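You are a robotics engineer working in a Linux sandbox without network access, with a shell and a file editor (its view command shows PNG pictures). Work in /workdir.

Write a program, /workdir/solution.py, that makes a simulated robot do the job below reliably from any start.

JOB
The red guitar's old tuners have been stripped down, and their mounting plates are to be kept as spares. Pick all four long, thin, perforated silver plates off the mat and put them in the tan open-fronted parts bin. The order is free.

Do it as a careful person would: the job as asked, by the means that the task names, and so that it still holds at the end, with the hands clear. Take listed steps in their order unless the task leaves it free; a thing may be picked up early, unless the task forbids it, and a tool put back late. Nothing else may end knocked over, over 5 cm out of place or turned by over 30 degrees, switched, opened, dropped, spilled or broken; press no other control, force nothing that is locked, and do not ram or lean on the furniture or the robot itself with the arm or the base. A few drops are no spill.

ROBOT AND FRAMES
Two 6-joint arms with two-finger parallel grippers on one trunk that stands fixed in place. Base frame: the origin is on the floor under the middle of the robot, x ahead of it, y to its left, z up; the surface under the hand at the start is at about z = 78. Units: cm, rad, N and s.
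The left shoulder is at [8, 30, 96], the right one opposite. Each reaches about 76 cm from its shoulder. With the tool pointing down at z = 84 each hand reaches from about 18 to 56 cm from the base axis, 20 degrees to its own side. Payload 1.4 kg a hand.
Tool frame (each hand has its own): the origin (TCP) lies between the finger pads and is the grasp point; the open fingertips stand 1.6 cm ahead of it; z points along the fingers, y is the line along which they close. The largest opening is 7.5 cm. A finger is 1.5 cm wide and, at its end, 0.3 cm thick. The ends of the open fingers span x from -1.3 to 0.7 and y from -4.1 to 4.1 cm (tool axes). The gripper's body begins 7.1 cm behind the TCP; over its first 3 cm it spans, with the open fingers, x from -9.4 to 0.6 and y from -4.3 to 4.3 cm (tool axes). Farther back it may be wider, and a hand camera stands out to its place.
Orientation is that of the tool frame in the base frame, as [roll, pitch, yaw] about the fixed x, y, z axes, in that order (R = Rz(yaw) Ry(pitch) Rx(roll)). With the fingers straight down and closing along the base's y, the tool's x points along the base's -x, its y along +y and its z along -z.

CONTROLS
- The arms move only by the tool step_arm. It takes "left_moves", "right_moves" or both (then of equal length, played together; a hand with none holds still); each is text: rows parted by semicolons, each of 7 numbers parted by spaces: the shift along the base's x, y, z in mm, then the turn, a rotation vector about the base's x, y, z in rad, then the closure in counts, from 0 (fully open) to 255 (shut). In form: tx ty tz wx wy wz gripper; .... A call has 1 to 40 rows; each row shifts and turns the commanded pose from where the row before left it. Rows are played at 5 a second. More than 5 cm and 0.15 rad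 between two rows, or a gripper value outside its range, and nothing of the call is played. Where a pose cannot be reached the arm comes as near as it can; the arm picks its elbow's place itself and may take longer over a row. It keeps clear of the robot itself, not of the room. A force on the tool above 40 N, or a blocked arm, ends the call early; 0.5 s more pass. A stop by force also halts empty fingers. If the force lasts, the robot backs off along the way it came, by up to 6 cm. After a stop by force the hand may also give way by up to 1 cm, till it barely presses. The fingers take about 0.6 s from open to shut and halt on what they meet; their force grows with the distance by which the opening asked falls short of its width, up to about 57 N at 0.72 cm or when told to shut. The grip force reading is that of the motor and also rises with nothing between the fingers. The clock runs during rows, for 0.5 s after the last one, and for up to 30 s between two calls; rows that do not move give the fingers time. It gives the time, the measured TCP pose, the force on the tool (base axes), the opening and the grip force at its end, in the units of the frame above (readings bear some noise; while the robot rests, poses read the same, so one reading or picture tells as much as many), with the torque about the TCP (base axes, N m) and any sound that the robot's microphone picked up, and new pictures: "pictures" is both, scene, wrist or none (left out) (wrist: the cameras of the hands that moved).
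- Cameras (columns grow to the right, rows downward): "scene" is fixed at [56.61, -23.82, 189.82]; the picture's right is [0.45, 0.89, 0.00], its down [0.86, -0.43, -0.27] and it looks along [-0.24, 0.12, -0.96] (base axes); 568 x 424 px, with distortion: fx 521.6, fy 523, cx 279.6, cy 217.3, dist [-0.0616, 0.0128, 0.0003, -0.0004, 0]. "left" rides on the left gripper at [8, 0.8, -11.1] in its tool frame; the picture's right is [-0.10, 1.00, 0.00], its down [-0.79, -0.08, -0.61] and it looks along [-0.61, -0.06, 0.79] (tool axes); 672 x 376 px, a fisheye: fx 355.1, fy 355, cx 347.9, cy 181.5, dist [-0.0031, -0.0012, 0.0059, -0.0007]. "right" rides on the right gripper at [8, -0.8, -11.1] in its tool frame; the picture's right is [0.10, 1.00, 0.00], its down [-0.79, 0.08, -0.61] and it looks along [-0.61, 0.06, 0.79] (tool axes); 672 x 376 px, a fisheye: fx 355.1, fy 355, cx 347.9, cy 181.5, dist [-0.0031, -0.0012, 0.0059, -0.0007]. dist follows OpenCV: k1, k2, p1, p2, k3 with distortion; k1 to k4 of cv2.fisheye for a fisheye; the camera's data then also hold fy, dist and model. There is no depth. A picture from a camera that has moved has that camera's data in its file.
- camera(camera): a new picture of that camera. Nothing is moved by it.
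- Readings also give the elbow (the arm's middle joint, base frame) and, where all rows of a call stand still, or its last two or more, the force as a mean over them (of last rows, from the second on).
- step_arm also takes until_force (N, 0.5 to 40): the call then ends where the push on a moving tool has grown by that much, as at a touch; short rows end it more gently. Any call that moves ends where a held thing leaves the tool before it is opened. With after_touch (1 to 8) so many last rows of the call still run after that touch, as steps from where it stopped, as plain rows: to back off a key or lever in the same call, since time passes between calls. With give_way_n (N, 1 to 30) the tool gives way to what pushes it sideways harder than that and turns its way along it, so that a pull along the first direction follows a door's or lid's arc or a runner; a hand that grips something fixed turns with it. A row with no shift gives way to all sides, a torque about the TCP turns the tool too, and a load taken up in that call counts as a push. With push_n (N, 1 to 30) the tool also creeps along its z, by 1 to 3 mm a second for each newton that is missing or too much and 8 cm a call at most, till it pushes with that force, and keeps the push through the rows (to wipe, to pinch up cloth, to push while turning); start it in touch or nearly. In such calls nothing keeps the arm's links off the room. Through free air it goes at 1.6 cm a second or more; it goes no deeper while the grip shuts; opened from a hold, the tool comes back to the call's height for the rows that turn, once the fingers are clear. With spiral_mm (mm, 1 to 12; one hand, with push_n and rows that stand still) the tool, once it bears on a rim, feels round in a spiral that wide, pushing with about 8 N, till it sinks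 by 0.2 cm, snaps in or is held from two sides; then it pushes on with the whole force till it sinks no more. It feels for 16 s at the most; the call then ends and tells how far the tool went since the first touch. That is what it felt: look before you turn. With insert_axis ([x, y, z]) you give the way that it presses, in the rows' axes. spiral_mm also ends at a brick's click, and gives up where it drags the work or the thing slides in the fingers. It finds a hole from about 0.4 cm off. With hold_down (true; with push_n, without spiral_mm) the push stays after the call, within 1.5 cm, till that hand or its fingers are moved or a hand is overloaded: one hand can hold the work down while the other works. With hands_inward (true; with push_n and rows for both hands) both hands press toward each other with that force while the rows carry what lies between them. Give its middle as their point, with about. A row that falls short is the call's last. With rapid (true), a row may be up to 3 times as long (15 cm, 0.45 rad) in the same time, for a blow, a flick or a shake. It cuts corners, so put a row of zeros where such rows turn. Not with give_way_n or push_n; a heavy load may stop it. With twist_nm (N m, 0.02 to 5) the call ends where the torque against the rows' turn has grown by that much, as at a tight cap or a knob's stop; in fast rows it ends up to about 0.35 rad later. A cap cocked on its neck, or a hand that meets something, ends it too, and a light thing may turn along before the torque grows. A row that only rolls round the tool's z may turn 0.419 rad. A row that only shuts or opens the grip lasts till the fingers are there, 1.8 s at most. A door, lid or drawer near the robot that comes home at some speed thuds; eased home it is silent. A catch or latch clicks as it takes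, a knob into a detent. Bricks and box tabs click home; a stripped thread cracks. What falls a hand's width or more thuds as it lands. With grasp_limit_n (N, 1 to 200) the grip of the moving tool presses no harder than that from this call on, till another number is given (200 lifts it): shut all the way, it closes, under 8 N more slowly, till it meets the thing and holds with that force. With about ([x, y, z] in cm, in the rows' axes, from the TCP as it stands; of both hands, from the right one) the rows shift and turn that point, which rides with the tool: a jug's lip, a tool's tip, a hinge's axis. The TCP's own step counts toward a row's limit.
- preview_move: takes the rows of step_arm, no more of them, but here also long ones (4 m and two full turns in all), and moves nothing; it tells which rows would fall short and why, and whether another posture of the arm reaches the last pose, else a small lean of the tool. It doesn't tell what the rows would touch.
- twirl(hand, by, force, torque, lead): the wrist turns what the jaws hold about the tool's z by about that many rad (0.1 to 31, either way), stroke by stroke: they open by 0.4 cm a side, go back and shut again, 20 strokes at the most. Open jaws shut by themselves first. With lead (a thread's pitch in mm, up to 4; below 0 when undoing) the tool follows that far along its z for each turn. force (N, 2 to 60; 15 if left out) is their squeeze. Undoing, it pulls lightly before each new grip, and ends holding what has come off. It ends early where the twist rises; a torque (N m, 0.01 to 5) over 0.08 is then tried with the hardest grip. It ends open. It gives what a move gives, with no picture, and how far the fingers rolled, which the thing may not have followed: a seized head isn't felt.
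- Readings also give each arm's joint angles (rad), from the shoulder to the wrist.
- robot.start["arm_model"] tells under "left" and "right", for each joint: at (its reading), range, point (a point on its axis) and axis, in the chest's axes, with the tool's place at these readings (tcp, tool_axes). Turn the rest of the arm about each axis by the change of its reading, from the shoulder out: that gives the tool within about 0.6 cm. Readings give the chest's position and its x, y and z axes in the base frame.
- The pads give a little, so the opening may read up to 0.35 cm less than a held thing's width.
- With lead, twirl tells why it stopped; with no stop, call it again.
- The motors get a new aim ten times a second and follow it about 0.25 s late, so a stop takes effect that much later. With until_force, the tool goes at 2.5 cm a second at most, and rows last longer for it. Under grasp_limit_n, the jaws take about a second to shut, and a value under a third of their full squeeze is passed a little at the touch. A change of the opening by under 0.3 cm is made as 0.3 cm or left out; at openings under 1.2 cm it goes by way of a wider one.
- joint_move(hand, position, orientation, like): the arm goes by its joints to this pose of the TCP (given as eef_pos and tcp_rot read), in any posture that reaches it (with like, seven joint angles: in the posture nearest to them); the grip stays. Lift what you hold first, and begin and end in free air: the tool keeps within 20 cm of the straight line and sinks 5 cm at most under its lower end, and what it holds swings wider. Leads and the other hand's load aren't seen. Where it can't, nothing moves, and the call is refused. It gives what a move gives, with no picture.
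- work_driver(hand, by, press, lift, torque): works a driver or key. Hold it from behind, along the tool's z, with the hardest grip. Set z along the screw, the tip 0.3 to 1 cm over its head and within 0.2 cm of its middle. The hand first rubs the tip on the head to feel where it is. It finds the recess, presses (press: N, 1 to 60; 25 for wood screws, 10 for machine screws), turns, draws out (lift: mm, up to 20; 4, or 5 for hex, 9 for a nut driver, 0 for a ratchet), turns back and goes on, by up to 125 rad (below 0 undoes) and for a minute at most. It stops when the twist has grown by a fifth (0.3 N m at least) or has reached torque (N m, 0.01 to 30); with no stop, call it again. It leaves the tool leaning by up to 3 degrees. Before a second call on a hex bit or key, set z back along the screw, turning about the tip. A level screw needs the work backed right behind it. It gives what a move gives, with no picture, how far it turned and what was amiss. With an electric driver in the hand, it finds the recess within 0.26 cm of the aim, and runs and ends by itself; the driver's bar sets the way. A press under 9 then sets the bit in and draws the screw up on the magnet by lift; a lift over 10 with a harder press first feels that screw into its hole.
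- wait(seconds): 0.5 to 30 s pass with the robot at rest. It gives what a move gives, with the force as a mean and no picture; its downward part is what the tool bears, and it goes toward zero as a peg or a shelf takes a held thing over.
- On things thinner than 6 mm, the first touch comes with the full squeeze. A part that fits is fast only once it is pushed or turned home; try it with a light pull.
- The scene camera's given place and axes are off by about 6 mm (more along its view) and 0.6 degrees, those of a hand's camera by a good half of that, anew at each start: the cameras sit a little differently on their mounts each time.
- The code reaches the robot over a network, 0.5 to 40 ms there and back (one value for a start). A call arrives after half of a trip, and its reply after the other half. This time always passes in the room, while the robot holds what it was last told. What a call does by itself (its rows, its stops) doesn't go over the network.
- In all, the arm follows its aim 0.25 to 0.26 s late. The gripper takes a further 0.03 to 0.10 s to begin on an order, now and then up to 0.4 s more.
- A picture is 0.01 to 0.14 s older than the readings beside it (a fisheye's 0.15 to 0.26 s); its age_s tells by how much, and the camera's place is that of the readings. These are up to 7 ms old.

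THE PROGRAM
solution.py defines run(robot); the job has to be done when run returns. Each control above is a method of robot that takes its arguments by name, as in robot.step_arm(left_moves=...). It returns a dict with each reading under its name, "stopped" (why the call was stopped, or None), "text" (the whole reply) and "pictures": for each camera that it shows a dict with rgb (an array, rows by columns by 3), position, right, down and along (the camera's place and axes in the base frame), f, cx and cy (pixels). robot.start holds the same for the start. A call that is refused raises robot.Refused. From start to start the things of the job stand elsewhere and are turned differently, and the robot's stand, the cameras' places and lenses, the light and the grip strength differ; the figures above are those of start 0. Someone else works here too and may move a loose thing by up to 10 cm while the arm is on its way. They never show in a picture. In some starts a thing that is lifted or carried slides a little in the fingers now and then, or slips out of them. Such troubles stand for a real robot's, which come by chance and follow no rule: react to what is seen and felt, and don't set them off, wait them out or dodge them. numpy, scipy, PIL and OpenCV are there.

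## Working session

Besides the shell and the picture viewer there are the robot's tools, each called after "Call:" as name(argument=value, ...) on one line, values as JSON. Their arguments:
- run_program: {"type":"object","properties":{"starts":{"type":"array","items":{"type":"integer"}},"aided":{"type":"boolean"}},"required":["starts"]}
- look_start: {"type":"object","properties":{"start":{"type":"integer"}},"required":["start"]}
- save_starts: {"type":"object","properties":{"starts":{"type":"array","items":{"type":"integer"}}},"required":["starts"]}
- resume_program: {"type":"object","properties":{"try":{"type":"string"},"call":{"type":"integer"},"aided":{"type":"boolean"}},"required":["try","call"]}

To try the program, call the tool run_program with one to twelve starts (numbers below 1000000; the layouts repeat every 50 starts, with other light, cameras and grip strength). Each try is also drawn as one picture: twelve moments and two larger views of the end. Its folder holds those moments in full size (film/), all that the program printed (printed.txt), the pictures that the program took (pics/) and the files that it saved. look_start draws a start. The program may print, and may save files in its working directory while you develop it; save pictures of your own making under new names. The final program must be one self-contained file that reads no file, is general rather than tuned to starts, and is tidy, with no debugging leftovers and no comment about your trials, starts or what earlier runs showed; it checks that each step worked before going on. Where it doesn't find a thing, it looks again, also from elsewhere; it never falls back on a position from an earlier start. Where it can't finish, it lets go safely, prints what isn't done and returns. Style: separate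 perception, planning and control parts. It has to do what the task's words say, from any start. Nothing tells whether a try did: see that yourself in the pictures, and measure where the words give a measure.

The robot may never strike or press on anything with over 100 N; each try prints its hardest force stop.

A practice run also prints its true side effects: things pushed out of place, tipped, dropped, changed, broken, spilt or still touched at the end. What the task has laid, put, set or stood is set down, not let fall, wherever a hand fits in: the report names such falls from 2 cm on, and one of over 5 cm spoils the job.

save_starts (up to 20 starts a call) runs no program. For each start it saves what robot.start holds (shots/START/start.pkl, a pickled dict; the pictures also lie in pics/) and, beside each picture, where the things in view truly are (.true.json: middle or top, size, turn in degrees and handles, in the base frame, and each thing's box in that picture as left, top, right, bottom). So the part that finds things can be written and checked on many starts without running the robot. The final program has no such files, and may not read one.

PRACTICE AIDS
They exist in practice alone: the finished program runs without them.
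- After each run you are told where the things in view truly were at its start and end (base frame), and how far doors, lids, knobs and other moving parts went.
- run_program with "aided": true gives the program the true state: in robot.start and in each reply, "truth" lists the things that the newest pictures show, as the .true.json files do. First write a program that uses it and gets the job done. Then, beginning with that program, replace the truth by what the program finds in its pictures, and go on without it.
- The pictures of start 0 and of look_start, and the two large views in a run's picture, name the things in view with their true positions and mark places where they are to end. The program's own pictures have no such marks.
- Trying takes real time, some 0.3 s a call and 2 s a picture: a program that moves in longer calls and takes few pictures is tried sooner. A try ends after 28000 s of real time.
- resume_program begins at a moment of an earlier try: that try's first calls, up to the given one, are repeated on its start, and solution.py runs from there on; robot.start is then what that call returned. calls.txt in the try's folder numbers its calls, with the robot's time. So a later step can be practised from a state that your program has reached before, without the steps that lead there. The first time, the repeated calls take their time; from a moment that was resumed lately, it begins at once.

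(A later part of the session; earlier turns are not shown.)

```bash
cd /workdir && cat dev/p2.py
```

```text
# =============================================================================
# Perception
# =============================================================================

MAP_LOW, MAP_CELL, MAP_SHAPE = np.array([8.0, -66.0]), 0.2, (400, 640)
TAN_LEVEL = 0.2                 # the bin is tanner than this, the mat far less so
PLATE_DOUBT = np.array([0.3, 0.3, 0.015])       # x, y and yaw, as the scene camera gives them
BIN_DOUBT = np.array([0.15, 0.15, 0.008])


def sample(image, pixels):
    """The image's values at these (column, row) places."""
    flat = np.asarray(pixels, np.float32).reshape(-1, 2)
    padded = np.pad(flat, ((0, 1024 - len(flat) % 1024), (0, 0))).reshape(-1, 1024, 2)
    values = cv2.remap(image, padded, None, cv2.INTER_LINEAR, borderMode=cv2.BORDER_REPLICATE)
    return values.ravel()[:len(flat)].reshape(np.shape(pixels)[:-1])


def blur(image, sigma):
    return cv2.GaussianBlur(image.astype(np.float32), (0, 0), sigma)


def disc(radius):
    return cv2.getStructuringElement(cv2.MORPH_ELLIPSE, (2 * int(radius) + 1,) * 2)


def contours_of(mask):
    return cv2.findContours(mask, cv2.RETR_EXTERNAL, cv2.CHAIN_APPROX_SIMPLE)[0]


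def filled(mask, gap):
    """The mask with its narrow gaps closed and its holes filled."""
    mask = cv2.morphologyEx(mask.astype(np.uint8), cv2.MORPH_CLOSE, disc(gap))
    return cv2.drawContours(mask, contours_of(mask), -1, 1, cv2.FILLED)


class View:
    """One picture: its colour channels, its lens and its camera's pose."""

    def __init__(self, picture):
        self.lens = picture
        axes = np.array([picture["right"], picture["down"], picture["along"]]).T
        self.camera = make_pose(Rotation.from_matrix(axes).as_matrix(), picture["position"])
        red, green, blue = np.moveaxis(blur(picture["rgb"], 0.6) + 8.0, -1, 0)
        self.grey = (red + green + blue) / 3
        self.warmth = red - 0.6 * blue
        self.green = np.log(green / np.sqrt(red * blue))
        self.tan = blur((red - blue) / (red + blue + 10), 0.6)
        self.open = np.pad(np.ones(np.subtract(red.shape, 8), np.float32), 4)

    def project(self, points, camera=None):
        x, y, z = np.moveaxis(
            apply(np.linalg.inv(self.camera if camera is None else camera), points), -1, 0)
        k = self.lens["dist"]
        if self.lens["model"] == "fisheye":
            radius = np.hypot(x, y) + 1e-9
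            angle = np.arctan2(radius, z)
            scale = angle * np.polyval([*k[::-1], 1], np.minimum(angle, 1.4) ** 2) / radius
            u, v = x * scale, y * scale
        else:
            x, y = x / z, y / z
            square = x * x + y * y
            scale = np.polyval([k[4], k[1], k[0], 1], np.minimum(square, 1.0))
            u = x * scale + 2 * k[2] * x * y + k[3] * (square + 2 * x * x)
            v = y * scale + 2 * k[3] * x * y + k[2] * (square + 2 * y * y)
        return np.stack([self.lens["f"] * u + self.lens["cx"],
                         self.lens["fy"] * v + self.lens["cy"]], -1)

    def block(self, points, margin):
        """Marks the part of the picture that these points span as hidden."""
        hull = cv2.convexHull(self.project(points).astype(np.int32))
        cv2.fillConvexPoly(self.open, hull, 0.0)
        cv2.polylines(self.open, [hull], True, 0.0, 2 * margin)

    def from_above(self, image, z):
        """The image laid out as a map of the plane at this height."""
        return sample(image, self.project(map_points(z)))


def map_points(z):
    cells = np.moveaxis(np.indices(MAP_SHAPE), 0, -1)
    return np.dstack([MAP_LOW + MAP_CELL * cells, np.full(MAP_SHAPE, z)])


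def cell_of(points):
    """The column and row of a map at which each point lies."""
    return ((points[..., :2] - MAP_LOW) / MAP_CELL)[..., ::-1]


def on_map(image, points):
    return sample(image, cell_of(points))


# ---- Outlines, and fitting them to a picture --------------------------------

def spread_along(segments, spacing):
    """Evenly spread points on the segments, and the direction of the segment at each."""
    points, tangents = [], []
    for start, end in np.array(segments, float):
        length = np.linalg.norm(end - start)
        count = max(1, round(length / spacing))
        points += [start + (end - start) * (k + 0.5) / count for k in range(count)]
        tangents += [(end - start) / length] * count
    return np.array(points), np.array(tangents)


def _plate_edges():
    angles = -np.arange(6) * np.pi / 3
    loops = [np.vstack([PLATE_HALF_OUTLINE, -PLATE_HALF_OUTLINE])]
    loops += [np.c_[x + 0.28 * np.cos(angles), 0.28 * np.sin(angles)] for x in PLATE_HOLES]
    loops = [np.pad(loop, ((0, 0), (0, 1))) for loop in loops]
    return spread_along([pair for loop in loops for pair in zip(loop, np.roll(loop, -1, 0))], 0.35)


def _bin_edges():
    """The bin's edges, but for the foot of its front, where a label breaks the colour."""
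    lip = BIN_FOOT + (BIN_TOP - BIN_FOOT) * BIN_LIP / BIN_TOP[2]
    segments = [(corner * (end, 1, 1), corner * (end, -1, 1))
                for corner, end in [(BIN_FOOT, -1), (BIN_TOP, -1), (lip, 1)]]
    for side in (1, -1):
        wall = np.array([BIN_FOOT, BIN_TOP, BIN_TOP * (-1, 1, 1), BIN_FOOT * (-1, 1, 1)])
        segments += zip(wall * (1, side, 1), np.roll(wall, -1, 0) * (1, side, 1))
    return spread_along(segments, 0.9)


PLATE_EDGES, BIN_EDGES = _plate_edges(), _bin_edges()


def meets_bin(bin_pose, eye, points):
    """Whether the line of sight from the eye through each point meets the bin."""
    to_bin = np.linalg.inv(bin_pose)
    eye = apply(to_bin, eye[None])[0]
    rays = apply(to_bin, points) - eye
    flare = (BIN_TOP - BIN_FOOT) / BIN_TOP[2]
    normals = np.array([(1, 0, -flare[0]), (-1, 0, -flare[0]), (0, 1, -flare[1]),
                        (0, -1, -flare[1]), (0, 0, 1), (0, 0, -1)])
    limits = np.array([BIN_FOOT[0], BIN_FOOT[0], BIN_FOOT[1], BIN_FOOT[1], BIN_TOP[2], 0])
    rates = rays @ normals.T + 1e-9
    crossings = (limits - normals @ eye) / rates
    enter = np.where(rates < 0, crossings, 0).max(-1)
    leave = np.where(rates > 0, crossings, 1e3).min(-1)

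    def is_open(crossing):
        x, y, z = np.moveaxis(eye + crossing[..., None] * rays, -1, 0)
        return (z > BIN_LIP) & (np.abs(y) < BIN_TOP[1] - 0.8) & (x > 1.0 - BIN_TOP[0])

    return (leave > enter) & ~(is_open(enter) & is_open(leave))


@dataclass
class Outline:
    """A plate or the bin as it is expected in a picture, and how well it was then found there."""
    pose: np.ndarray
    doubt: np.ndarray
    is_bin: bool = False
    found: np.ndarray = None    # its pose after the fit
    in_view: int = 0            # how many of its edge points the picture could show
    support: float = 0.0        # the share of those that lie on an edge

    def moved(self, step):
        return shift(step[0], step[1]) @ self.pose @ turn("z", step[2])

    def edges(self, view, camera, pose, bin_pose):
        """The edge points in sight (in the thing's frame), their pixels and outward normals."""
        points, tangents = BIN_EDGES if self.is_bin else PLATE_EDGES
        placed, tangents, eye = apply(pose, points), tangents @ pose[:3, :3].T, camera[:3, 3]
        aside = np.cross(placed - eye, tangents)
        aside *= 0.3 / np.linalg.norm(aside, axis=1, keepdims=True)
        sight = (placed - eye) / np.linalg.norm(placed - eye, axis=1, keepdims=True)
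        if self.is_bin:
            inner, outer = (meets_bin(pose, eye, placed + way * aside) for way in (-1, 1))
            shown, tangents = inner != outer, np.where(outer[:, None], -tangents, tangents)
        else:
            shown = ~meets_bin(bin_pose, eye, placed + aside) & ~meets_bin(bin_pose, eye, placed)
            shown &= sight[:, 2] < -0.35        # at a grazing angle a plate mirrors the room
        pixels = view.project(placed, camera)
        along = view.project(placed + 0.01 * tangents, camera) - pixels
        normals = along[:, ::-1] * (-1, 1) / np.linalg.norm(along, axis=1, keepdims=True)
        shown &= (sample(view.open, pixels) > 0.9) & (np.abs((sight * tangents).sum(1)) < 0.93)
        return points[shown], pixels[shown], normals[shown]

    def contrast(self, view, inner, outer):
        """How much the step between two pixels looks like this thing's edge; 1 is plain."""
        if self.is_bin:
            return (np.minimum(sample(view.tan, inner), 0.4) - sample(view.tan, outer)) / 0.12
        inside, outside = sample(view.grey, inner), sample(view.grey, outer)
        return (inside - outside) / (0.08 * np.minimum(inside, outside) + 5.0)

    def nearest_edges(self, view, pixels, normals, reach):
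        """How far along its normal each point's edge lies, and that edge's contrast."""
        steps = np.arange(-reach, reach + 0.1, 0.5)
        line = pixels[:, None] + steps[:, None] * normals[:, None]
        image = view.warmth if self.is_bin else view.grey
        slope = sample(image, line - normals[:, None]) - sample(image, line + normals[:, None])
        before, here, after = slope[:, :-2], slope[:, 1:-1], slope[:, 2:]
        peaks = np.where((here >= before) & (here > after), np.maximum(here, 0), 0)
        contrast = self.contrast(view, line - 1.5 * normals[:, None], line + 1.5 * normals[:, None])
        contrast = (contrast * (sample(view.open, line) > 0.9))[:, 1:-1] * (peaks > 0)
        appeal = np.sqrt(peaks) * np.clip(contrast, 0, 1.5) / (1 + (steps[1:-1] / reach) ** 2)
        best = np.arange(len(pixels)), np.argmax(appeal, 1)
        curve = np.minimum(before[best] - 2 * here[best] + after[best], -1e-9)
        offsets = steps[1:-1][best[1]] + np.clip(0.25 * (before - after)[best] / curve, -0.5, 0.5)
        return offsets, contrast[best]


class Overlay:
    """Lays outlines over a picture, moving them and the camera as far as their doubt allows.

    camera_at(change) is the camera's pose after a change that has the given covariance. The
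    unknowns are scaled so that each has a standard deviation of 1.
    """

    def __init__(self, view, outlines, bin_pose, camera_at=None, covariance=np.zeros((0, 0))):
        self.view, self.outlines, self.bin_pose = view, outlines, bin_pose
        self.camera_at = camera_at or (lambda change: view.camera)
        self.root = np.linalg.cholesky(covariance)
        self.split = len(covariance)
        self.state = np.zeros(self.split + 3 * len(outlines))

    def unpack(self, state):
        steps = state[self.split:].reshape(-1, 3)
        return (self.camera_at(self.root @ state[:self.split]),
                [thing.moved(thing.doubt * step) for thing, step in zip(self.outlines, steps)])

    def linearise(self):
        """For each outline: its pixels, their normals, and how the unknowns move them along."""
        camera, poses = self.unpack(self.state)
        probes = [self.unpack(state) for state in self.state + 0.01 * np.eye(len(self.state))]
        parts = []
        for index, (thing, pose) in enumerate(zip(self.outlines, poses)):
            points, pixels, normals = thing.edges(self.view, camera, pose, self.bin_pose)
            moved = self.view.project(apply(np.array([p[1][index] for p in probes]), points),
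                                      np.array([p[0] for p in probes]))
            parts.append((thing, pixels, normals, (moved - pixels) / 0.01))
        return [part for part in parts if len(part[1])]

    def search(self, pitch):
        """Tries a grid, `pitch` pixels fine, of the changes that move the outlines most."""
        parts = self.linearise()
        if not parts:
            return
        across = np.hstack([(flow * normals).sum(-1) for _, _, normals, flow in parts])
        ways, sizes, _ = np.linalg.svd(across / np.sqrt(across.shape[1]), full_matrices=False)
        counts = np.minimum(3.2 * sizes[:4] / pitch, (22, 14, 5, 2)[:len(sizes)]).astype(int)
        states = grid(*(np.linspace(-3, 3, 2 * n + 1) if n else [0] for n in counts)).T
        states = states[np.linalg.norm(states, axis=1) < 3.8] @ ways[:, :len(counts)].T
        scores = -0.7 * (states ** 2).sum(1)
        for thing, pixels, normals, flow in parts:
            pixels, reach = pixels[::3], 1.3 * pitch * normals[::3]
            moved = pixels + np.tensordot(states, flow[:, ::3], 1)
            contrast = np.clip(thing.contrast(self.view, moved - reach, moved + reach), -0.5, 1.5)
            scores += np.where(sample(self.view.open, moved) > 0.9, contrast, 0.3).sum(1)
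        self.state = states[np.argmax(scores)]

    def refine(self, reaches):
        """Pulls the outlines onto edges ever nearer to them, and rates each one's support."""
        swell = np.zeros(2)             # bright things show a little larger than they are
        for reach in reaches:
            information = np.eye(len(self.state) + 2)
            pull = -np.r_[self.state, swell]
            for thing in self.outlines:
                thing.in_view, thing.support = 0, 0.0
            for thing, pixels, normals, flow in self.linearise():
                offsets, contrast = thing.nearest_edges(self.view, pixels, normals, reach)
                swelling = 0.4 * np.eye(2)[int(thing.is_bin)]
                misses = offsets - swelling @ swell
                slopes = np.vstack([(flow * normals).sum(-1), np.outer(swelling, misses * 0 + 1)])
                weights = np.clip(contrast - 0.4, 0, 1) / (1 + (3 * misses / reach) ** 2)
                weights *= 0.4 if thing.is_bin else 1.0
                information += (slopes * weights) @ slopes.T
                pull += slopes @ (weights * misses)
                thing.in_view = len(pixels)
                thing.support = np.mean((contrast > 0.7) & (np.abs(misses) < 1.5))
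            step = np.linalg.solve(information, pull)
            self.state, swell = self.state + step[:-2], swell + step[-2:]
        self.camera, poses = self.unpack(self.state)
        for thing, pose in zip(self.outlines, poses):
            thing.found = pose
        self.change = self.root @ self.state[:self.split]
        spread = np.linalg.inv(information)[:self.split, :self.split]
        self.covariance = self.root @ spread @ self.root.T

    def in_view(self):
        return sum(thing.in_view for thing in self.outlines)

    def convincing(self):
        """Whether enough of the outlines lies on edges, without an unlikely change."""
        supported = sum(thing.in_view * thing.support for thing in self.outlines)
        return supported >= max(15, 0.55 * self.in_view()) and np.linalg.norm(self.state) < 7.0


def fit_outline(view, outline, bin_pose):
    """The outline, fitted to a picture whose camera is taken as given."""
    overlay = Overlay(view, [outline], bin_pose)
    overlay.search(1.5)
    overlay.refine((4, 3, 3, 2, 2))
    return outline


# ---- The bin, the plates and the free mat, from above -----------------------

def find_bin(view, earlier=None):
    """The bin's pose, or None. With an earlier pose, the front is taken to point the same way."""
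    tan = view.from_above(view.tan - np.median(view.tan), MAT_Z + BIN_LIP) > TAN_LEVEL
    tan = cv2.morphologyEx(filled(tan, 3), cv2.MORPH_OPEN, disc(8))
    best, best_score = None, 0.55
    for contour in contours_of(tan):
        if not 220 < cv2.contourArea(contour) * MAP_CELL ** 2 < 800:
            continue
        centre, size, angle = cv2.minAreaRect(contour[..., ::-1].copy())
        yaw = np.radians(angle) + (np.pi / 2 if size[1] > size[0] else 0)
        for front in (yaw, yaw + np.pi):
            guess = flat_pose(*(MAP_LOW + MAP_CELL * np.array(centre)), MAT_Z, front)
            if earlier is not None and guess[:3, 0] @ earlier[:3, 0] < 0:
                continue
            outline = fit_outline(view, Outline(guess, np.array([0.7, 0.7, 0.06]), True), guess)
            score = outline.support + 0.3 * busier_at_back(view, outline.found)
            if score > best_score and outline.in_view > 30:
                best, best_score = outline.found, score
    return best


def busier_at_back(view, bin_pose):
    """From -1 to 1: how much more detail the floor shows at the back, where the parts lie."""
    detail = np.abs(view.grey - blur(view.grey, 2.0))
    back, front = (
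        sample(detail, view.project(apply(bin_pose, grid(x, np.arange(-5, 5, 0.3), [1.5]).T))).mean()
        for x in (np.arange(-9, -3, 0.3), np.arange(3, 9, 0.3)))
    return (back - front) / (back + front)


def strip_mean(image, yaw, along, across, length, width):
    """For each cell of a map, the mean over a strip that lies beside it, turned by yaw."""
    reach = int(np.hypot(abs(along) + length / 2, abs(across) + width / 2) / MAP_CELL) + 1
    x, y = (np.indices((2 * reach + 1,) * 2) - reach) * MAP_CELL
    u, v = x * np.cos(yaw) + y * np.sin(yaw) - along, y * np.cos(yaw) - x * np.sin(yaw) - across
    kernel = (np.clip((length / 2 - np.abs(u)) / MAP_CELL + 0.5, 0, 1)
              * np.clip((width / 2 - np.abs(v)) / MAP_CELL + 0.5, 0, 1))
    return cv2.filter2D(image, -1, kernel / kernel.sum())


def bright_bars(view, bin_pose, count):
    """The poses of the best bars of a plate's size that are paler than both of their flanks."""
    paleness = view.from_above(np.log(view.grey) - view.green, PLATE_Z)
    hidden = meets_bin(bin_pose, view.camera[:3, 3], map_points(PLATE_Z))
    hidden |= view.from_above(view.open, PLATE_Z) < 0.9
    paleness[hidden] = 0.0
    shown = 1 - cv2.dilate(hidden.astype(np.float32), disc(2))
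    yaws, scores = np.arange(36) * np.pi / 36, []
    for yaw in yaws:
        left_flank, left, right, right_flank = (
            strip_mean(paleness, yaw, 0, across, 1.6, 0.45) for across in (1.45, 0.45, -0.45, -1.45))
        ridge = np.minimum(left, right) - np.maximum(left_flank, right_flank)
        ridge = np.clip(np.tanh(np.clip(ridge, -1, 1) / 0.3), -0.3, None) * shown
        ends = (strip_mean(ridge, yaw, along, 0, 2.0, 0.2) for along in (-7.6, 7.6))
        scores.append(strip_mean(ridge, yaw, 0, 0, 11.0, 0.2)
                      - 0.35 * sum(np.maximum(end, 0) for end in ends))
    score, best_yaw = np.max(scores, 0), yaws[np.argmax(scores, 0)]
    peaks = np.argwhere((score == cv2.dilate(score, disc(6))) & (score > 0.1))
    peaks = peaks[np.argsort(-score[tuple(peaks.T)])[:count]]
    return [flat_pose(*(MAP_LOW + MAP_CELL * cell), PLATE_Z, best_yaw[tuple(cell)])
            for cell in peaks]


def pattern_match(view, pose, bin_pose):
    """How well a plate's holes and notches show at this pose, as a correlation."""
    u, v = grid(np.arange(-5.4, 5.5, 0.1), np.arange(-0.8, 0.81, 0.1))
    points = apply(pose, np.c_[u, v, 0 * u])
    pixels = view.project(points)
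    shown = (sample(view.open, pixels) > 0.9) & ~meets_bin(bin_pose, view.camera[:3, 3], points)
    gaps = [(x, 0.0) for x in PLATE_HOLES] + [(s * x, s * 0.85) for x in PLATE_NOTCHES
                                              for s in (1, -1)]
    expected = -sum(np.exp(-((u - x) ** 2 + (v - y) ** 2) / 0.12) for x, y in gaps)
    details = []
    for image in (expected, np.log(sample(view.grey, pixels))):
        image = image.reshape(-1, 17).astype(np.float32)
        details.append((image - cv2.blur(image, (1, 19))).ravel() * shown)
    return details[0] @ details[1] / (np.linalg.norm(details[0]) * np.linalg.norm(details[1]) + 1e-6)


def find_plates(view, bin_pose):
    """The poses of the plates that lie on the mat."""
    rated = []
    for guess in bright_bars(view, bin_pose, 12):
        outline = fit_outline(view, Outline(guess, np.array([0.35, 0.35, 0.04])), bin_pose)
        match = pattern_match(view, outline.found, bin_pose)
        if match > 0.5 and match + outline.support > 1.4:
            rated.append((match + outline.support, outline.found))
    plates = []
    for _, pose in sorted(rated, key=lambda entry: -entry[0]):
        if not any(plates_overlap(pose, other) for other in plates):
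            plates.append(pose)
    return plates


def plates_overlap(first, second):
    x, y = np.abs(np.linalg.inv(first) @ second)[:2, 3]
    return x < 2 * PLATE_HALF[0] - 2.0 and y < PLATE_HALF[1] and abs(first[:, 0] @ second[:, 0]) > 0.98


def map_clutter(view, bin_pose, plates):
    """Two maps: the distance from anything that isn't bare mat, and from bulky things."""
    points = map_points(MAT_Z)
    known = meets_bin(bin_pose, view.camera[:3, 3], points)
    for plate in plates:
        known |= (np.abs(apply(np.linalg.inv(plate), points)) < PLATE_HALF + 1.0).all(-1)
    known = cv2.dilate(known.astype(np.uint8), disc(4)) > 0
    light, green, tan = (view.from_above(image, MAT_Z)
                         for image in (np.log(view.grey), view.green, view.tan))
    from_bin = np.linalg.norm(points - bin_pose[:3, 3], axis=-1)
    around = (from_bin < 25) & (points[..., 0] > bin_pose[0, 3] - 10) & ~known
    for image in (light, green, tan):
        image -= np.median(image[around])
        image[known] = 0.0
    detail = np.abs(blur(light, 1.0) - blur(light, 5.0)) > 0.13
    bare = (blur(green, 4.0) > -0.04) & (light < 0.65) & (np.abs(tan) < 0.22) & ~detail
    bare &= view.from_above(view.open, MAT_Z) > 0.9
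    _, labels = cv2.connectedComponents(cv2.erode(bare.astype(np.uint8), disc(5)))
    mat = labels == 1 + np.argmax(np.bincount(labels[around], minlength=2)[1:])
    hull = cv2.convexHull(cv2.findNonZero(mat.astype(np.uint8)))
    table = cv2.fillConvexPoly(np.zeros(MAP_SHAPE, np.uint8), hull, 1)
    bulky = np.zeros(MAP_SHAPE, np.uint8)
    for contour in contours_of(filled(~bare & (table > 0), 6)):
        hull = cv2.convexHull(contour)
        area, hull_area = (cv2.contourArea(shape) * MAP_CELL ** 2 for shape in (contour, hull))
        is_glare = any(cv2.pointPolygonTest(hull, cell_of(plate[:3, 3]), False) > 0 for plate in plates)
        if area > max(15, 0.2 * hull_area) and hull_area < 450 and not is_glare:
            cv2.fillConvexPoly(bulky, hull, 1)
    bare &= (bulky == 0) & (cv2.dilate(table, disc(5)) > 0)
    return [MAP_CELL * cv2.distanceTransform(mask.astype(np.uint8), cv2.DIST_L2, 5)
            for mask in (bare, bulky == 0)]


@dataclass
class Bench:
    """What is known of the bench. Places are those that the scene camera gives."""
    bin: np.ndarray
    plates: list
    bare_room: np.ndarray       # a map of the distance from anything that isn't bare mat
    bulky_room: np.ndarray      # a map of the distance from bulky things
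    view: View
    layings: dict = field(default_factory=dict)     # kept for the planner


def survey(view, earlier=None):
    """The bench as a scene picture shows it, or None if it doesn't show the bin."""
    bin_pose = find_bin(view, earlier and earlier.bin)
    if bin_pose is None:
        return None
    plates = find_plates(view, bin_pose)
    return Bench(bin_pose, plates, *map_clutter(view, bin_pose, plates), view)


def bin_has_moved(bench, view):
    """Whether a later scene picture, in which an arm may hide things, has the bin elsewhere."""
    before, now = (seen.from_above(seen.tan - np.median(seen.tan), MAT_Z + BIN_LIP)
                   for seen in (bench.view, view))
    near = np.linalg.norm(map_points(MAT_Z) - bench.bin[:3, 3], axis=-1) < 28
    fresh = (now > TAN_LEVEL + 0.08) & (cv2.dilate(filled(before > TAN_LEVEL, 3), disc(2)) == 0)
    return (fresh & near).sum() * MAP_CELL ** 2 > 4.0


# ---- Where a hand truly is --------------------------------------------------

def hand_view(picture, tool, opening, load=None):
    """A hand camera's picture, less the hand and its load. `tool` is the pose as read."""
    view = View(picture)
    for side in (1, -1):
        view.block(apply(tool, finger_points(opening, side)), 14)
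    view.block(apply(tool, box_skin((-9.4, -4.3, -8.0), (0.8, 4.3, -6.0))), 12)
    if load is not None:
        view.block(apply(tool @ load, PLATE_POINTS), 12)
    return view


def locate_hand(view, arm, joints, bench):
    """Fits the bin and the plates to a hand's picture, with the arm's error left free."""
    mount = np.linalg.inv(arm.forward(joints)) @ view.camera
    outlines = [Outline(bench.bin, BIN_DOUBT, True)]
    outlines += [Outline(plate, PLATE_DOUBT) for plate in bench.plates]
    overlay = Overlay(view, outlines, bench.bin,
                      lambda change: arm.true_pose(joints, arm.error + change) @ mount,
                      arm.covariance)
    overlay.search(4.0)
    overlay.refine((10, 8, 6, 5, 4, 3, 3, 2))
    return overlay
```

```bash
cd /workdir && cat dev/p3.py
```

```text
# =============================================================================
# Planning
# =============================================================================

PINCH_OPENING = 3.6
RELEASE_OPENING = 2.8
RAKE_GAP = 1.15                 # raking fingertips come down this far from the plate's edge
LEAST_ROOM = 0.55               # between the hand and the bin, in any planned pose
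LEAST_SLACK = 0.05              # between a joint and its end
TRAVEL_Z = MAT_Z + BIN_TOP[2] + 2.0
NEAR_HEIGHT = 1.3               # the fingertips stop this far over the mat for a last look
RESTAGE_COST = 6.0              # of setting a plate down on the mat to take it another way
LANES = (-1.3, 1.3)             # plates are laid to either side of the bin's middle in turn
LAYING_X = 4.25                 # where a plate's middle goes, in the bin's frame

# For bending paths, the bin's walls are thickened on the side away from the hand.
BIN_FROM_OUTSIDE = np.array([[(-11.75, -7.5, -20), (11.75, 7.5, 12.5)]])
BIN_FROM_INSIDE = BIN_SOLIDS + np.array([
    [(-6, 0, -9), (0, 6, 0)], [(-6, -6, -9), (0, 0, 0)], [(-6, 0, -9), (0, 0, 0)],
    [(-6, 0, 0), (0, 0, 0)], [(0, 0, -9), (1, 0, 0)], [(0, 0, -9), (0, 0, 0)]])


def fingertips_at(pitch, roll):
    """Tool poses with the fingertips on the origin, the fingers leaning by pitch and roll."""
    return turn("x", roll) @ turn("y", -pitch) @ TOOL_DOWN @ shift(*-FINGERTIP)


def grip_pose(along, pitch, roll=0.0, end=0.0):
    """The tool's pose in a pinched plate's frame."""
    return turn("z", end) @ shift(along, 0, -PLATE_HALF[2]) @ fingertips_at(pitch, roll)


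def shortfall(value, wanted):
    """A cost that rises from 0 where the value is as wanted to 1 where it is zero."""
    return np.clip(1 - value / wanted, 0, None) ** 2


def box_distances(points, boxes):
    """Each point's distance from the nearest box; negative inside it."""
    coordinates = [np.ascontiguousarray(points[..., k], np.float32) for k in range(3)]
    nearest = np.inf
    for low, high in boxes.astype(np.float32):
        x, y, z = (np.maximum(a - v, v - b) for a, b, v in zip(low, high, coordinates))
        outside = np.sqrt(np.maximum(x, 0) ** 2 + np.maximum(y, 0) ** 2 + np.maximum(z, 0) ** 2)
        nearest = np.minimum(nearest, outside + np.minimum(np.maximum(np.maximum(x, y), z), 0))
    return nearest


def room_around(bench, poses, points):
    """For each tool pose, the room between the points and the bin or the robot's trunk."""
    to_bin = box_distances(apply(np.linalg.inv(bench.bin) @ poses, points), BIN_SOLIDS)
    to_trunk = box_distances(apply(poses, points[::4]), TRUNK_SOLID)
    return np.minimum(to_bin.min(-1), to_trunk.min(-1) - 1.5)


def lowest_z(poses, points):
    return (poses[..., 2, :3] @ points.T).min(-1) + poses[..., 2, 3]


def densify(path, parts=3):
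    """A joint path with more waypoints."""
    steps = np.linspace(0, len(path) - 1, parts * (len(path) - 1) + 1)
    return np.stack([np.interp(steps, np.arange(len(path)), q) for q in path.T], 1)


def cheapest(prices, extra_cost, patience):
    """The index and total of the best option; extra_cost(index) is only worked out as needed."""
    best, best_total = None, np.inf
    for index in np.argsort(prices)[:patience]:
        if prices[index] >= best_total:
            break
        total = prices[index] + extra_cost(index)
        if total < best_total:
            best, best_total = index, total
    return best, best_total


# ---- Ways between a low pose and the free air above the bin -----------------

def bend_climb(arm, bench, start, points, wanted, solids, start_misses):
    """A smooth joint path from near `start` to travel height that keeps the wanted room.

    start_misses(poses) gives the residuals that the path's first pose is held by.
    """
    count = 10
    rise = np.linspace(0, max(TRAVEL_Z - lowest_z(start, points), 0.5), count)
    path = np.clip(arm.joints_for(shift(z=rise) @ start), arm.low + 0.15, arm.high - 0.15)
    markers = np.array([FINGERTIP, CAMERA_IN_TOOL, (-9.4, 4.3, -7.1), (-9.4, -4.3, -7.1)])
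    stiffness = np.vstack([0.08 * np.diff(np.eye(count), 1, 0), 0.3 * np.diff(np.eye(count), 2, 0)])
    to_bin = np.linalg.inv(bench.bin)

    def terms(paths):
        poses = arm.true_pose(paths)
        lack = np.clip(wanted - box_distances(apply(to_bin @ poses, points), solids), 0, None)
        trunk = np.clip(3.0 - box_distances(apply(poses, markers), TRUNK_SOLID), 0, None)
        tight = np.clip(0.2 - arm.slacks(paths), 0, None)
        first = start_misses(poses[:, 0])
        ends = np.zeros(paths.shape[:2] + first.shape[-1:])
        ends[:, 0] = first
        ends[:, -1, 0] = 3 * np.clip(TRAVEL_Z - lowest_z(poses[:, -1], points), 0, None)
        local = np.concatenate([0.1 * lack + 0.12 * lack ** 2, trunk, 40 * tight ** 2, ends], -1)
        return local, apply(poses, markers).reshape(*paths.shape[:2], -1)

    def cost_of(candidate):
        local, marks = terms(candidate[None])
        return (local ** 2).sum() + ((stiffness @ marks[0]) ** 2).sum()

    cost, damping, probe = cost_of(path), 20.0, 1e-3
    coupling = stiffness.T @ stiffness
    for _ in range(40):
        local, marks = terms(path + probe * np.vstack([np.zeros(6), np.eye(6)])[:, None])
        d_local, d_marks = (((v[1:] - v[0]) / probe).transpose(1, 0, 2) for v in (local, marks))
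        hessian = np.einsum("kl,kim,ljm->kilj", coupling, d_marks, d_marks, optimize=True)
        hessian[range(count), :, range(count)] += d_local @ d_local.transpose(0, 2, 1)
        hessian = hessian.reshape(6 * count, -1)
        slope = (d_local @ local[0][..., None] + d_marks @ (coupling @ marks[0])[..., None]).ravel()
        for _ in range(6):
            step = np.linalg.solve(hessian + damping * np.eye(len(slope)), -slope).reshape(-1, 6)
            gain = cost - cost_of(path + step)
            damping *= 0.4 if gain > 0 else 5.0
            if gain > 0:
                path, cost = path + step, cost - gain
                break
        if gain < 0.002 * cost:
            break
    return path, cost


def plan_climb(arm, bench, start, points):
    """A joint path from this very pose up to travel height, or None."""
    if lowest_z(start, points) >= TRAVEL_Z - 0.5:
        return arm.joints_for(start[None])
    markers = np.array([FINGERTIP, CAMERA_IN_TOOL, (-9.4, 4.3, -7.1)])
    path, _ = bend_climb(
        arm, bench, start, points, 2.5, BIN_FROM_OUTSIDE,
        lambda poses: 10 * (apply(poses, markers) - apply(start, markers)).reshape(len(poses), -1))
    room = room_around(bench, arm.true_pose(densify(path)), points)
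    clear = room.min() >= min(LEAST_ROOM, room[0]) - 0.2 and arm.slacks(path[1:]).min() > 0.02
    return path if clear else None


def plan_crossing(arm, first, last, points):
    """A joint path between two postures at travel height that doesn't sag on the way."""
    share = np.linspace(0, 1, 17)[:, None]
    floor = min(TRAVEL_Z, lowest_z(arm.true_pose(np.array([first, last])), points).min()) - 0.3
    for arch in np.arange(0, 0.7, 0.03):
        path = first + share * (last - first) - arch * np.sin(np.pi * share) * np.eye(6)[1]
        if lowest_z(arm.true_pose(path), points).min() >= floor:
            break
    return path


# ---- Laying a plate in the bin ----------------------------------------------

@dataclass
class Laying:
    """Tool poses in the bin's frame, from resting the plate on the floor up to travel height."""
    way: np.ndarray
    cost: float


def plan_laying(arm, bench, load, lane=0.0):
    """How to lay the plate held at `load` (tool frame) in the free front of the bin, or None."""
    hand, plate = hand_points(RELEASE_OPENING), apply(load, PLATE_POINTS)
    points = np.vstack([hand, plate])
    wanted = np.full((10, len(points)), 2.2)
    wanted[:, len(hand):] = np.minimum(np.linspace(0.7, 4.0, 10), 1.6)[:, None]
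    to_bin = np.linalg.inv(bench.bin)

    def misses(poses):
        lying = to_bin @ poses @ load
        return np.stack([
            4 * (lowest_z(lying, PLATE_POINTS) - BIN_FLOOR), 1.6 * (lying[:, 0, 3] - LAYING_X),
            0.3 * (lying[:, 1, 3] - lane), 9 * lying[:, 2, 0], 2 * lying[:, 2, 1],
            1.5 * lying[:, 1, 0]], -1)

    best = None
    for end in (0, np.pi):
        rest = bench.bin @ flat_pose(LAYING_X, lane, BIN_FLOOR + PLATE_HALF[2], end) \
            @ np.linalg.inv(load)
        if arm.slacks(arm.joints_for(rest))[5] < -0.3:
            continue
        path, cost = bend_climb(arm, bench, rest, points, wanted, BIN_FROM_INSIDE, misses)
        poses = arm.true_pose(densify(path))
        lying = to_bin @ poses[0] @ load
        possible = (arm.slacks(path).min() >= LEAST_SLACK / 2
                    and room_around(bench, poses, hand).min() >= LEAST_ROOM
                    and room_around(bench, poses, plate).min() >= 0.2
                    and lying[2, 3] - BIN_FLOOR < 1.6 and 2.5 < lying[0, 3] < 6.0
                    and abs(lying[1, 3]) < 4.0 and cost < 12.0
                    and lowest_z(poses[-1], points) > TRAVEL_Z - 0.7)
        if possible and (best is None or cost < best.cost):
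            best = Laying(to_bin @ arm.true_pose(path), cost)
    return best



def laying_cost(arm, bench, along, pitch):
    key = arm.side, along, pitch
    if key not in bench.layings:
        laying = plan_laying(arm, bench, np.linalg.inv(grip_pose(along, pitch)))
        bench.layings[key] = laying.cost if laying else np.inf
    return bench.layings[key]


# ---- Going down to the mat --------------------------------------------------

ALONGS = (-3.6, -1.8, 0.0, 1.8, 3.6)            # between the plate's notches
PITCHES = np.radians((-16, -8, 0, 8, 16, 25, 33, 40))


@dataclass
class Touch:
    """A hand's way down to a plate's place on the mat. Tool poses are in that plate's frame."""
    side: str
    plate: np.ndarray
    opening: float
    down: np.ndarray            # with the fingertips on the mat
    way: np.ndarray             # from just over that, up to travel height
    cost: float
    slide: np.ndarray = None    # for raking: how the fingertips then move


def standing_costs(arm, bench, poses, opening, others, wanted_room=2.5):
    """What speaks against each of these poses with the fingertips on the mat; inf rules it out."""
    costs = np.full(len(poses), np.inf)
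    slack = np.minimum(arm.slack_at(poses), arm.slack_at(shift(z=NEAR_HEIGHT) @ poses))
    usable = (slack >= LEAST_SLACK) & (lowest_z(poses, PALM_POINTS) > MAT_Z + 1.5)
    if not usable.any():
        return costs
    poses, points = poses[usable], hand_points(opening)
    room = room_around(bench, poses, points)
    placed = apply(poses, points)
    crowding = shortfall(on_map(bench.bulky_room, placed), 2.0) * (placed[..., 2] < MAT_Z + 5.5)
    cost = (4 * shortfall(slack[usable], 0.22) + 14 * shortfall(room, wanted_room)
            + 6 * crowding.max(1))
    tips = placed[:, points[:, 2] > 0.5]
    for other in others:
        gap = box_distances(apply(np.linalg.inv(other), tips), np.array([(-PLATE_HALF, PLATE_HALF)]))
        cost += 5 * shortfall(gap.min(1), 0.8)
    costs[usable] = np.where(room >= LEAST_ROOM, cost, np.inf)
    return costs


def way_up(arm, bench, down, points):
    """Tool poses from just over a pose on the mat up to travel height, or None."""
    path = plan_climb(arm, bench, shift(z=NEAR_HEIGHT) @ down, points)
    return None if path is None else arm.true_pose(path)


def choose_touch(arms, bench, plates, downs, opening, prices, onward_cost):
    """The cheapest of these options that has a clear way down. prices is arms by options."""
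    plates, found = np.broadcast_to(plates, downs.shape), {}

    def extra_cost(index):
        arm, option = arms[index // len(downs)], index % len(downs)
        total = prices.flat[index] + onward_cost(arm, option)
        if total >= min((touch.cost for touch in found.values()), default=np.inf):
            return np.inf
        load = np.linalg.inv(downs[option]) if opening else None
        way = way_up(arm, bench, plates[option] @ downs[option], hand_points(opening, load))
        if way is None:
            return np.inf
        found[index] = Touch(arm.side, plates[option], opening, downs[option],
                             np.linalg.inv(plates[option]) @ way, total)
        return total - prices.flat[index]

    index, _ = cheapest(prices.ravel(), extra_cost, 400)
    return (None, None) if index is None else (found[index], index % len(downs))


def repeat_costs(arm, poses, failures):
    """A cost for resembling poses at which this arm has come away empty."""
    costs = np.zeros(len(poses))
    for side, pose in failures:
        apart = np.linalg.norm(poses[:, :3] - pose[:3], axis=1) @ (1.5, 1.5, 1.5, 0.3)
        costs += 2.5 * np.exp(-apart ** 2 / 2) * (side == arm.side)
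    return costs


def plan_pinch(arms, bench, plate, others, failures=()):
    """The best way to pinch this plate with its onward way in mind, or None."""
    along, pitch, roll, end = grid(ALONGS, PITCHES, np.radians((-4, 0, 4)), (0, np.pi))
    grips = grip_pose(along, pitch, roll, end)
    manner = 0.3 * (along / 3.6) ** 2 + 0.8 * ((pitch - 0.15) / 0.5) ** 4 + 7 * np.abs(roll)
    prices = np.array([manner + standing_costs(arm, bench, plate @ grips, PINCH_OPENING, others)
                       + repeat_costs(arm, plate @ grips, failures) for arm in arms])
    touch, _ = choose_touch(
        arms, bench, plate, grips, PINCH_OPENING, prices,
        lambda arm, k: min(laying_cost(arm, bench, along[k], pitch[k]), RESTAGE_COST))
    return touch


def lying_costs(bench, plates, others):
    """What speaks against leaving a plate at each of these places; inf rules it out."""
    spine = apply(plates, np.c_[np.linspace(-5.5, 5.5, 6), np.zeros((6, 2))])
    bare = on_map(bench.bare_room, spine).min(-1)
    gap = box_distances(apply(np.linalg.inv(bench.bin), spine), BIN_FROM_OUTSIDE).min(-1)
    for other in others:
        box = np.array([(-PLATE_HALF, PLATE_HALF)])
        gap = np.minimum(gap, box_distances(apply(np.linalg.inv(other), spine), box).min(-1))
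    costs = 6 * shortfall(bare, 3.0) + 4 * shortfall(gap, 5.0)
    return np.where(gap > 1.5, costs, np.inf)


def pushed(contact, direction, length):
    """Where a plate ends, in its own frame, that a fingertip pushes straight at one point."""
    gyration, yaw = PLATE_HALF[0] ** 2 / 3, 0.0
    for _ in range(10):
        x, y, _ = turn("z", yaw)[:3, :3] @ contact
        yaw += length / 10 * (x * direction[1] - y * direction[0]) / (gyration + x * x + y * y)
    return shift(*(contact + length * direction)) @ turn("z", yaw) @ shift(*-contact)


def plan_rake(arms, bench, plate, others, failures=()):
    """The best way to slide this plate with shut fingertips, to where it can be pinched."""
    strokes = [(np.array([along, -way * PLATE_HALF[1], 0]), np.array([0, way, 0]), length)
               for along in (-3.6, 0, 3.6) for way in (1, -1) for length in (3.5, 6.0)]
    strokes += [(np.array([-way * PLATE_HALF[0], 0, 0]), np.array([way, 0, 0]), length)
                for way in (1, -1) for length in (4.0, 8.0)]
    results = plate @ np.array([pushed(*stroke) for stroke in strokes])
    result_costs, pinch_costs = lying_costs(bench, results, others), {}

    def onward_cost(_, option):
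        k = which[option]
        if k not in pinch_costs:
            pinch = plan_pinch(arms, bench, results[k], others)
            pinch_costs[k] = pinch.cost if pinch else 20 + 2 * reach_of(arms, results[k])
        return pinch_costs[k]

    which, heading, pitch, roll = grid(
        np.flatnonzero(result_costs < np.inf), np.arange(16) * np.pi / 8,
        np.radians((-26, -14, 0, 14, 28, 40)), np.radians((-22, -12, 0, 12, 22)))
    which = which.astype(int)
    if not len(which):
        return None
    contact, direction, length = (np.array(values)[which] for values in zip(*strokes))
    downs = (shift(*(contact - RAKE_GAP * direction - (0, 0, PLATE_HALF[2])).T)
             @ turn("z", heading) @ fingertips_at(pitch, roll))
    slides = (length + RAKE_GAP - 0.2)[:, None] * direction
    manner = (3.0 + result_costs[which] + 0.08 * length + 0.15 * np.abs(contact[:, 0])
              + (pitch / 0.6) ** 2 + (roll / 0.4) ** 2)
    prices = np.array([
        manner + repeat_costs(arm, plate @ downs, failures) + np.maximum(*(
            standing_costs(arm, bench, plate @ poses, 0.0, others, 1.5)
            for poses in (downs, shift(*slides.T) @ downs))) for arm in arms])
    touch, option = choose_touch(arms, bench, plate, downs, 0.0, prices, onward_cost)
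    return touch and replace(touch, slide=slides[option])


def reach_of(arms, plate):
    """How far the plate lies from the nearer shoulder, as a share of an arm's length."""
    return min(np.linalg.norm(plate[:3, 3] - arm.base) for arm in arms) / 76


def plan_next(arms, bench, failures):
    """The easiest next thing to do with any plate on the mat, or None."""
    def best(planner):
        touches = [planner(arms, bench, plate, bench.plates[:k] + bench.plates[k + 1:], failures)
                   for k, plate in enumerate(bench.plates)]
        return min(filter(None, touches), key=lambda touch: touch.cost, default=None)

    pinch = best(plan_pinch)
    rake = best(plan_rake) if pinch is None or pinch.cost > 6.5 else None
    return min(filter(None, (pinch, rake)), key=lambda touch: touch.cost, default=None)


def plan_staging(arms, arm, bench, load):
    """Where to set the held plate down on the mat, so that it can be taken better, or None."""
    x, y, yaw = grid(np.arange(26, 62, 3), np.arange(-45, 46, 3), np.arange(24) * np.pi / 12)
    places = flat_pose(x, y, PLATE_Z, yaw)
    grip = np.linalg.inv(load)
    prices = 2 * lying_costs(bench, places, bench.plates)
    prices += 0.04 * np.linalg.norm(places[:, :3, 3] - bench.bin[:3, 3], axis=1)
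    usable = (prices < 4.0) & (arm.slack_at(places @ grip) >= LEAST_SLACK)
    places, prices = places[usable], prices[usable]

    next_grips = sorted(((laying_cost(other, bench, along, pitch), k, along, pitch)
                         for k, other in enumerate(arms) for along in ALONGS for pitch in PITCHES))
    outlook = np.full(len(places), 2 * RESTAGE_COST)
    for cost, k, along, pitch in next_grips[:8]:
        for end in (0, np.pi):
            poses = places @ grip_pose(along, pitch, 0, end)
            outlook = np.minimum(outlook, cost + 4 * shortfall(arms[k].slack_at(poses), 0.22))
    prices = prices + 4 * shortfall(arm.slack_at(places @ grip), 0.22) + outlook
    chosen = np.argsort(prices)[:300]
    places, outlook = places[chosen], outlook[chosen]
    prices = prices[chosen] + standing_costs(arm, bench, places @ grip, RELEASE_OPENING, bench.plates)

    def onward_cost(_, option):
        pinch = plan_pinch(arms, bench, places[option], bench.plates)
        return max((pinch.cost if pinch else 25.0) - outlook[option] - 1.5, 0.0)

    touch, _ = choose_touch([arm], bench, places, np.broadcast_to(grip, places.shape),
                            RELEASE_OPENING, prices[None], onward_cost)
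    return touch


# ---- Looking with a hand's camera -------------------------------------------

def in_sight(poses, points):
    """For each tool pose, which points its camera has in view beside the fingers."""
    x, y, z = np.moveaxis(apply(np.linalg.inv(poses), points) - CAMERA_IN_TOOL, -1, 0)
    ahead, aside = np.arctan2(-x, z), np.abs(np.arctan2(y, np.hypot(x, z)))
    return (ahead > 0.25) & (ahead < np.minimum(0.42 + 0.7 * aside, 0.9)) & (aside < 0.65)


def plan_look(arm, bench, subjects):
    """The posture, above all things, from which the camera sees most of these sets of points."""
    x, y, z, heading, pitch = grid(np.arange(24, 66, 5), np.arange(-50, 51, 6), TRAVEL_Z + np.array(
        (3, 8)), np.arange(-6, 7) * np.pi / 8, (-0.2, 0.05, 0.3, 0.55))
    poses = flat_pose(x, y, z, heading) @ fingertips_at(pitch, 0.0)
    poses = poses[arm.slack_at(poses) > 0.15]
    sights = [in_sight(poses, points) for points in subjects]

    def worth(index):
        eye = apply(poses[index], CAMERA_IN_TOOL[None])[0]
        total = 0.0
        for points, sight in zip(subjects, sights):
            seen = sight[index] & ((points[:, 2] > MAT_Z + 1) | ~meets_bin(bench.bin, eye, points))
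            total += np.sqrt(seen @ np.clip(30 / np.linalg.norm(points - eye, axis=1), 0, 1) ** 2
                             / len(points))
        return total

    promising = np.argsort(-sum(np.sqrt(sight.mean(1)) for sight in sights))[:400]
    joints = arm.joints_for(poses[promising])
    strain = 0.15 * np.abs(joints[:, 5]) + 0.2 * np.abs(joints[:, 4] - np.pi / 2)
    return joints[np.argmax([worth(index) for index in promising] - strain)]


def landmarks(bench):
    """Points on the bin's rim and on each plate."""
    rim = apply(bench.bin, BIN_EDGES[0][BIN_EDGES[0][:, 2] > BIN_LIP][::4])
    return [rim, rim] + [apply(plate, PLATE_EDGES[0][::12]) for plate in bench.plates]


def search_areas(bench):
    """Patches of the mat around the bin; those that the scene camera sees worst come first."""
    areas, misses = [], []
    for distance in (5.0, 17.0):
        for angle in np.arange(8) * np.pi / 4:
            rim = (BIN_TOP[:2] + distance) * (np.cos(angle), np.sin(angle))
            middle = apply(bench.bin, np.array([[*rim, 0.2]]))
            points = middle + grid((-4, -2, 0, 2, 4), (-4, -2, 0, 2, 4), [0]).T
            points = points[(np.abs(apply(np.linalg.inv(bench.bin), points)) > BIN_TOP).any(1)]
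            unseen = (meets_bin(bench.bin, bench.view.camera[:3, 3], points)
                      | (sample(bench.view.open, bench.view.project(points)) < 0.9))
            if 18 < middle[0, 0] < 75:
                areas.append(points)
                misses.append(unseen.mean() - 0.01 * distance)
    return [areas[k] for k in np.argsort(misses)[::-1]]
```

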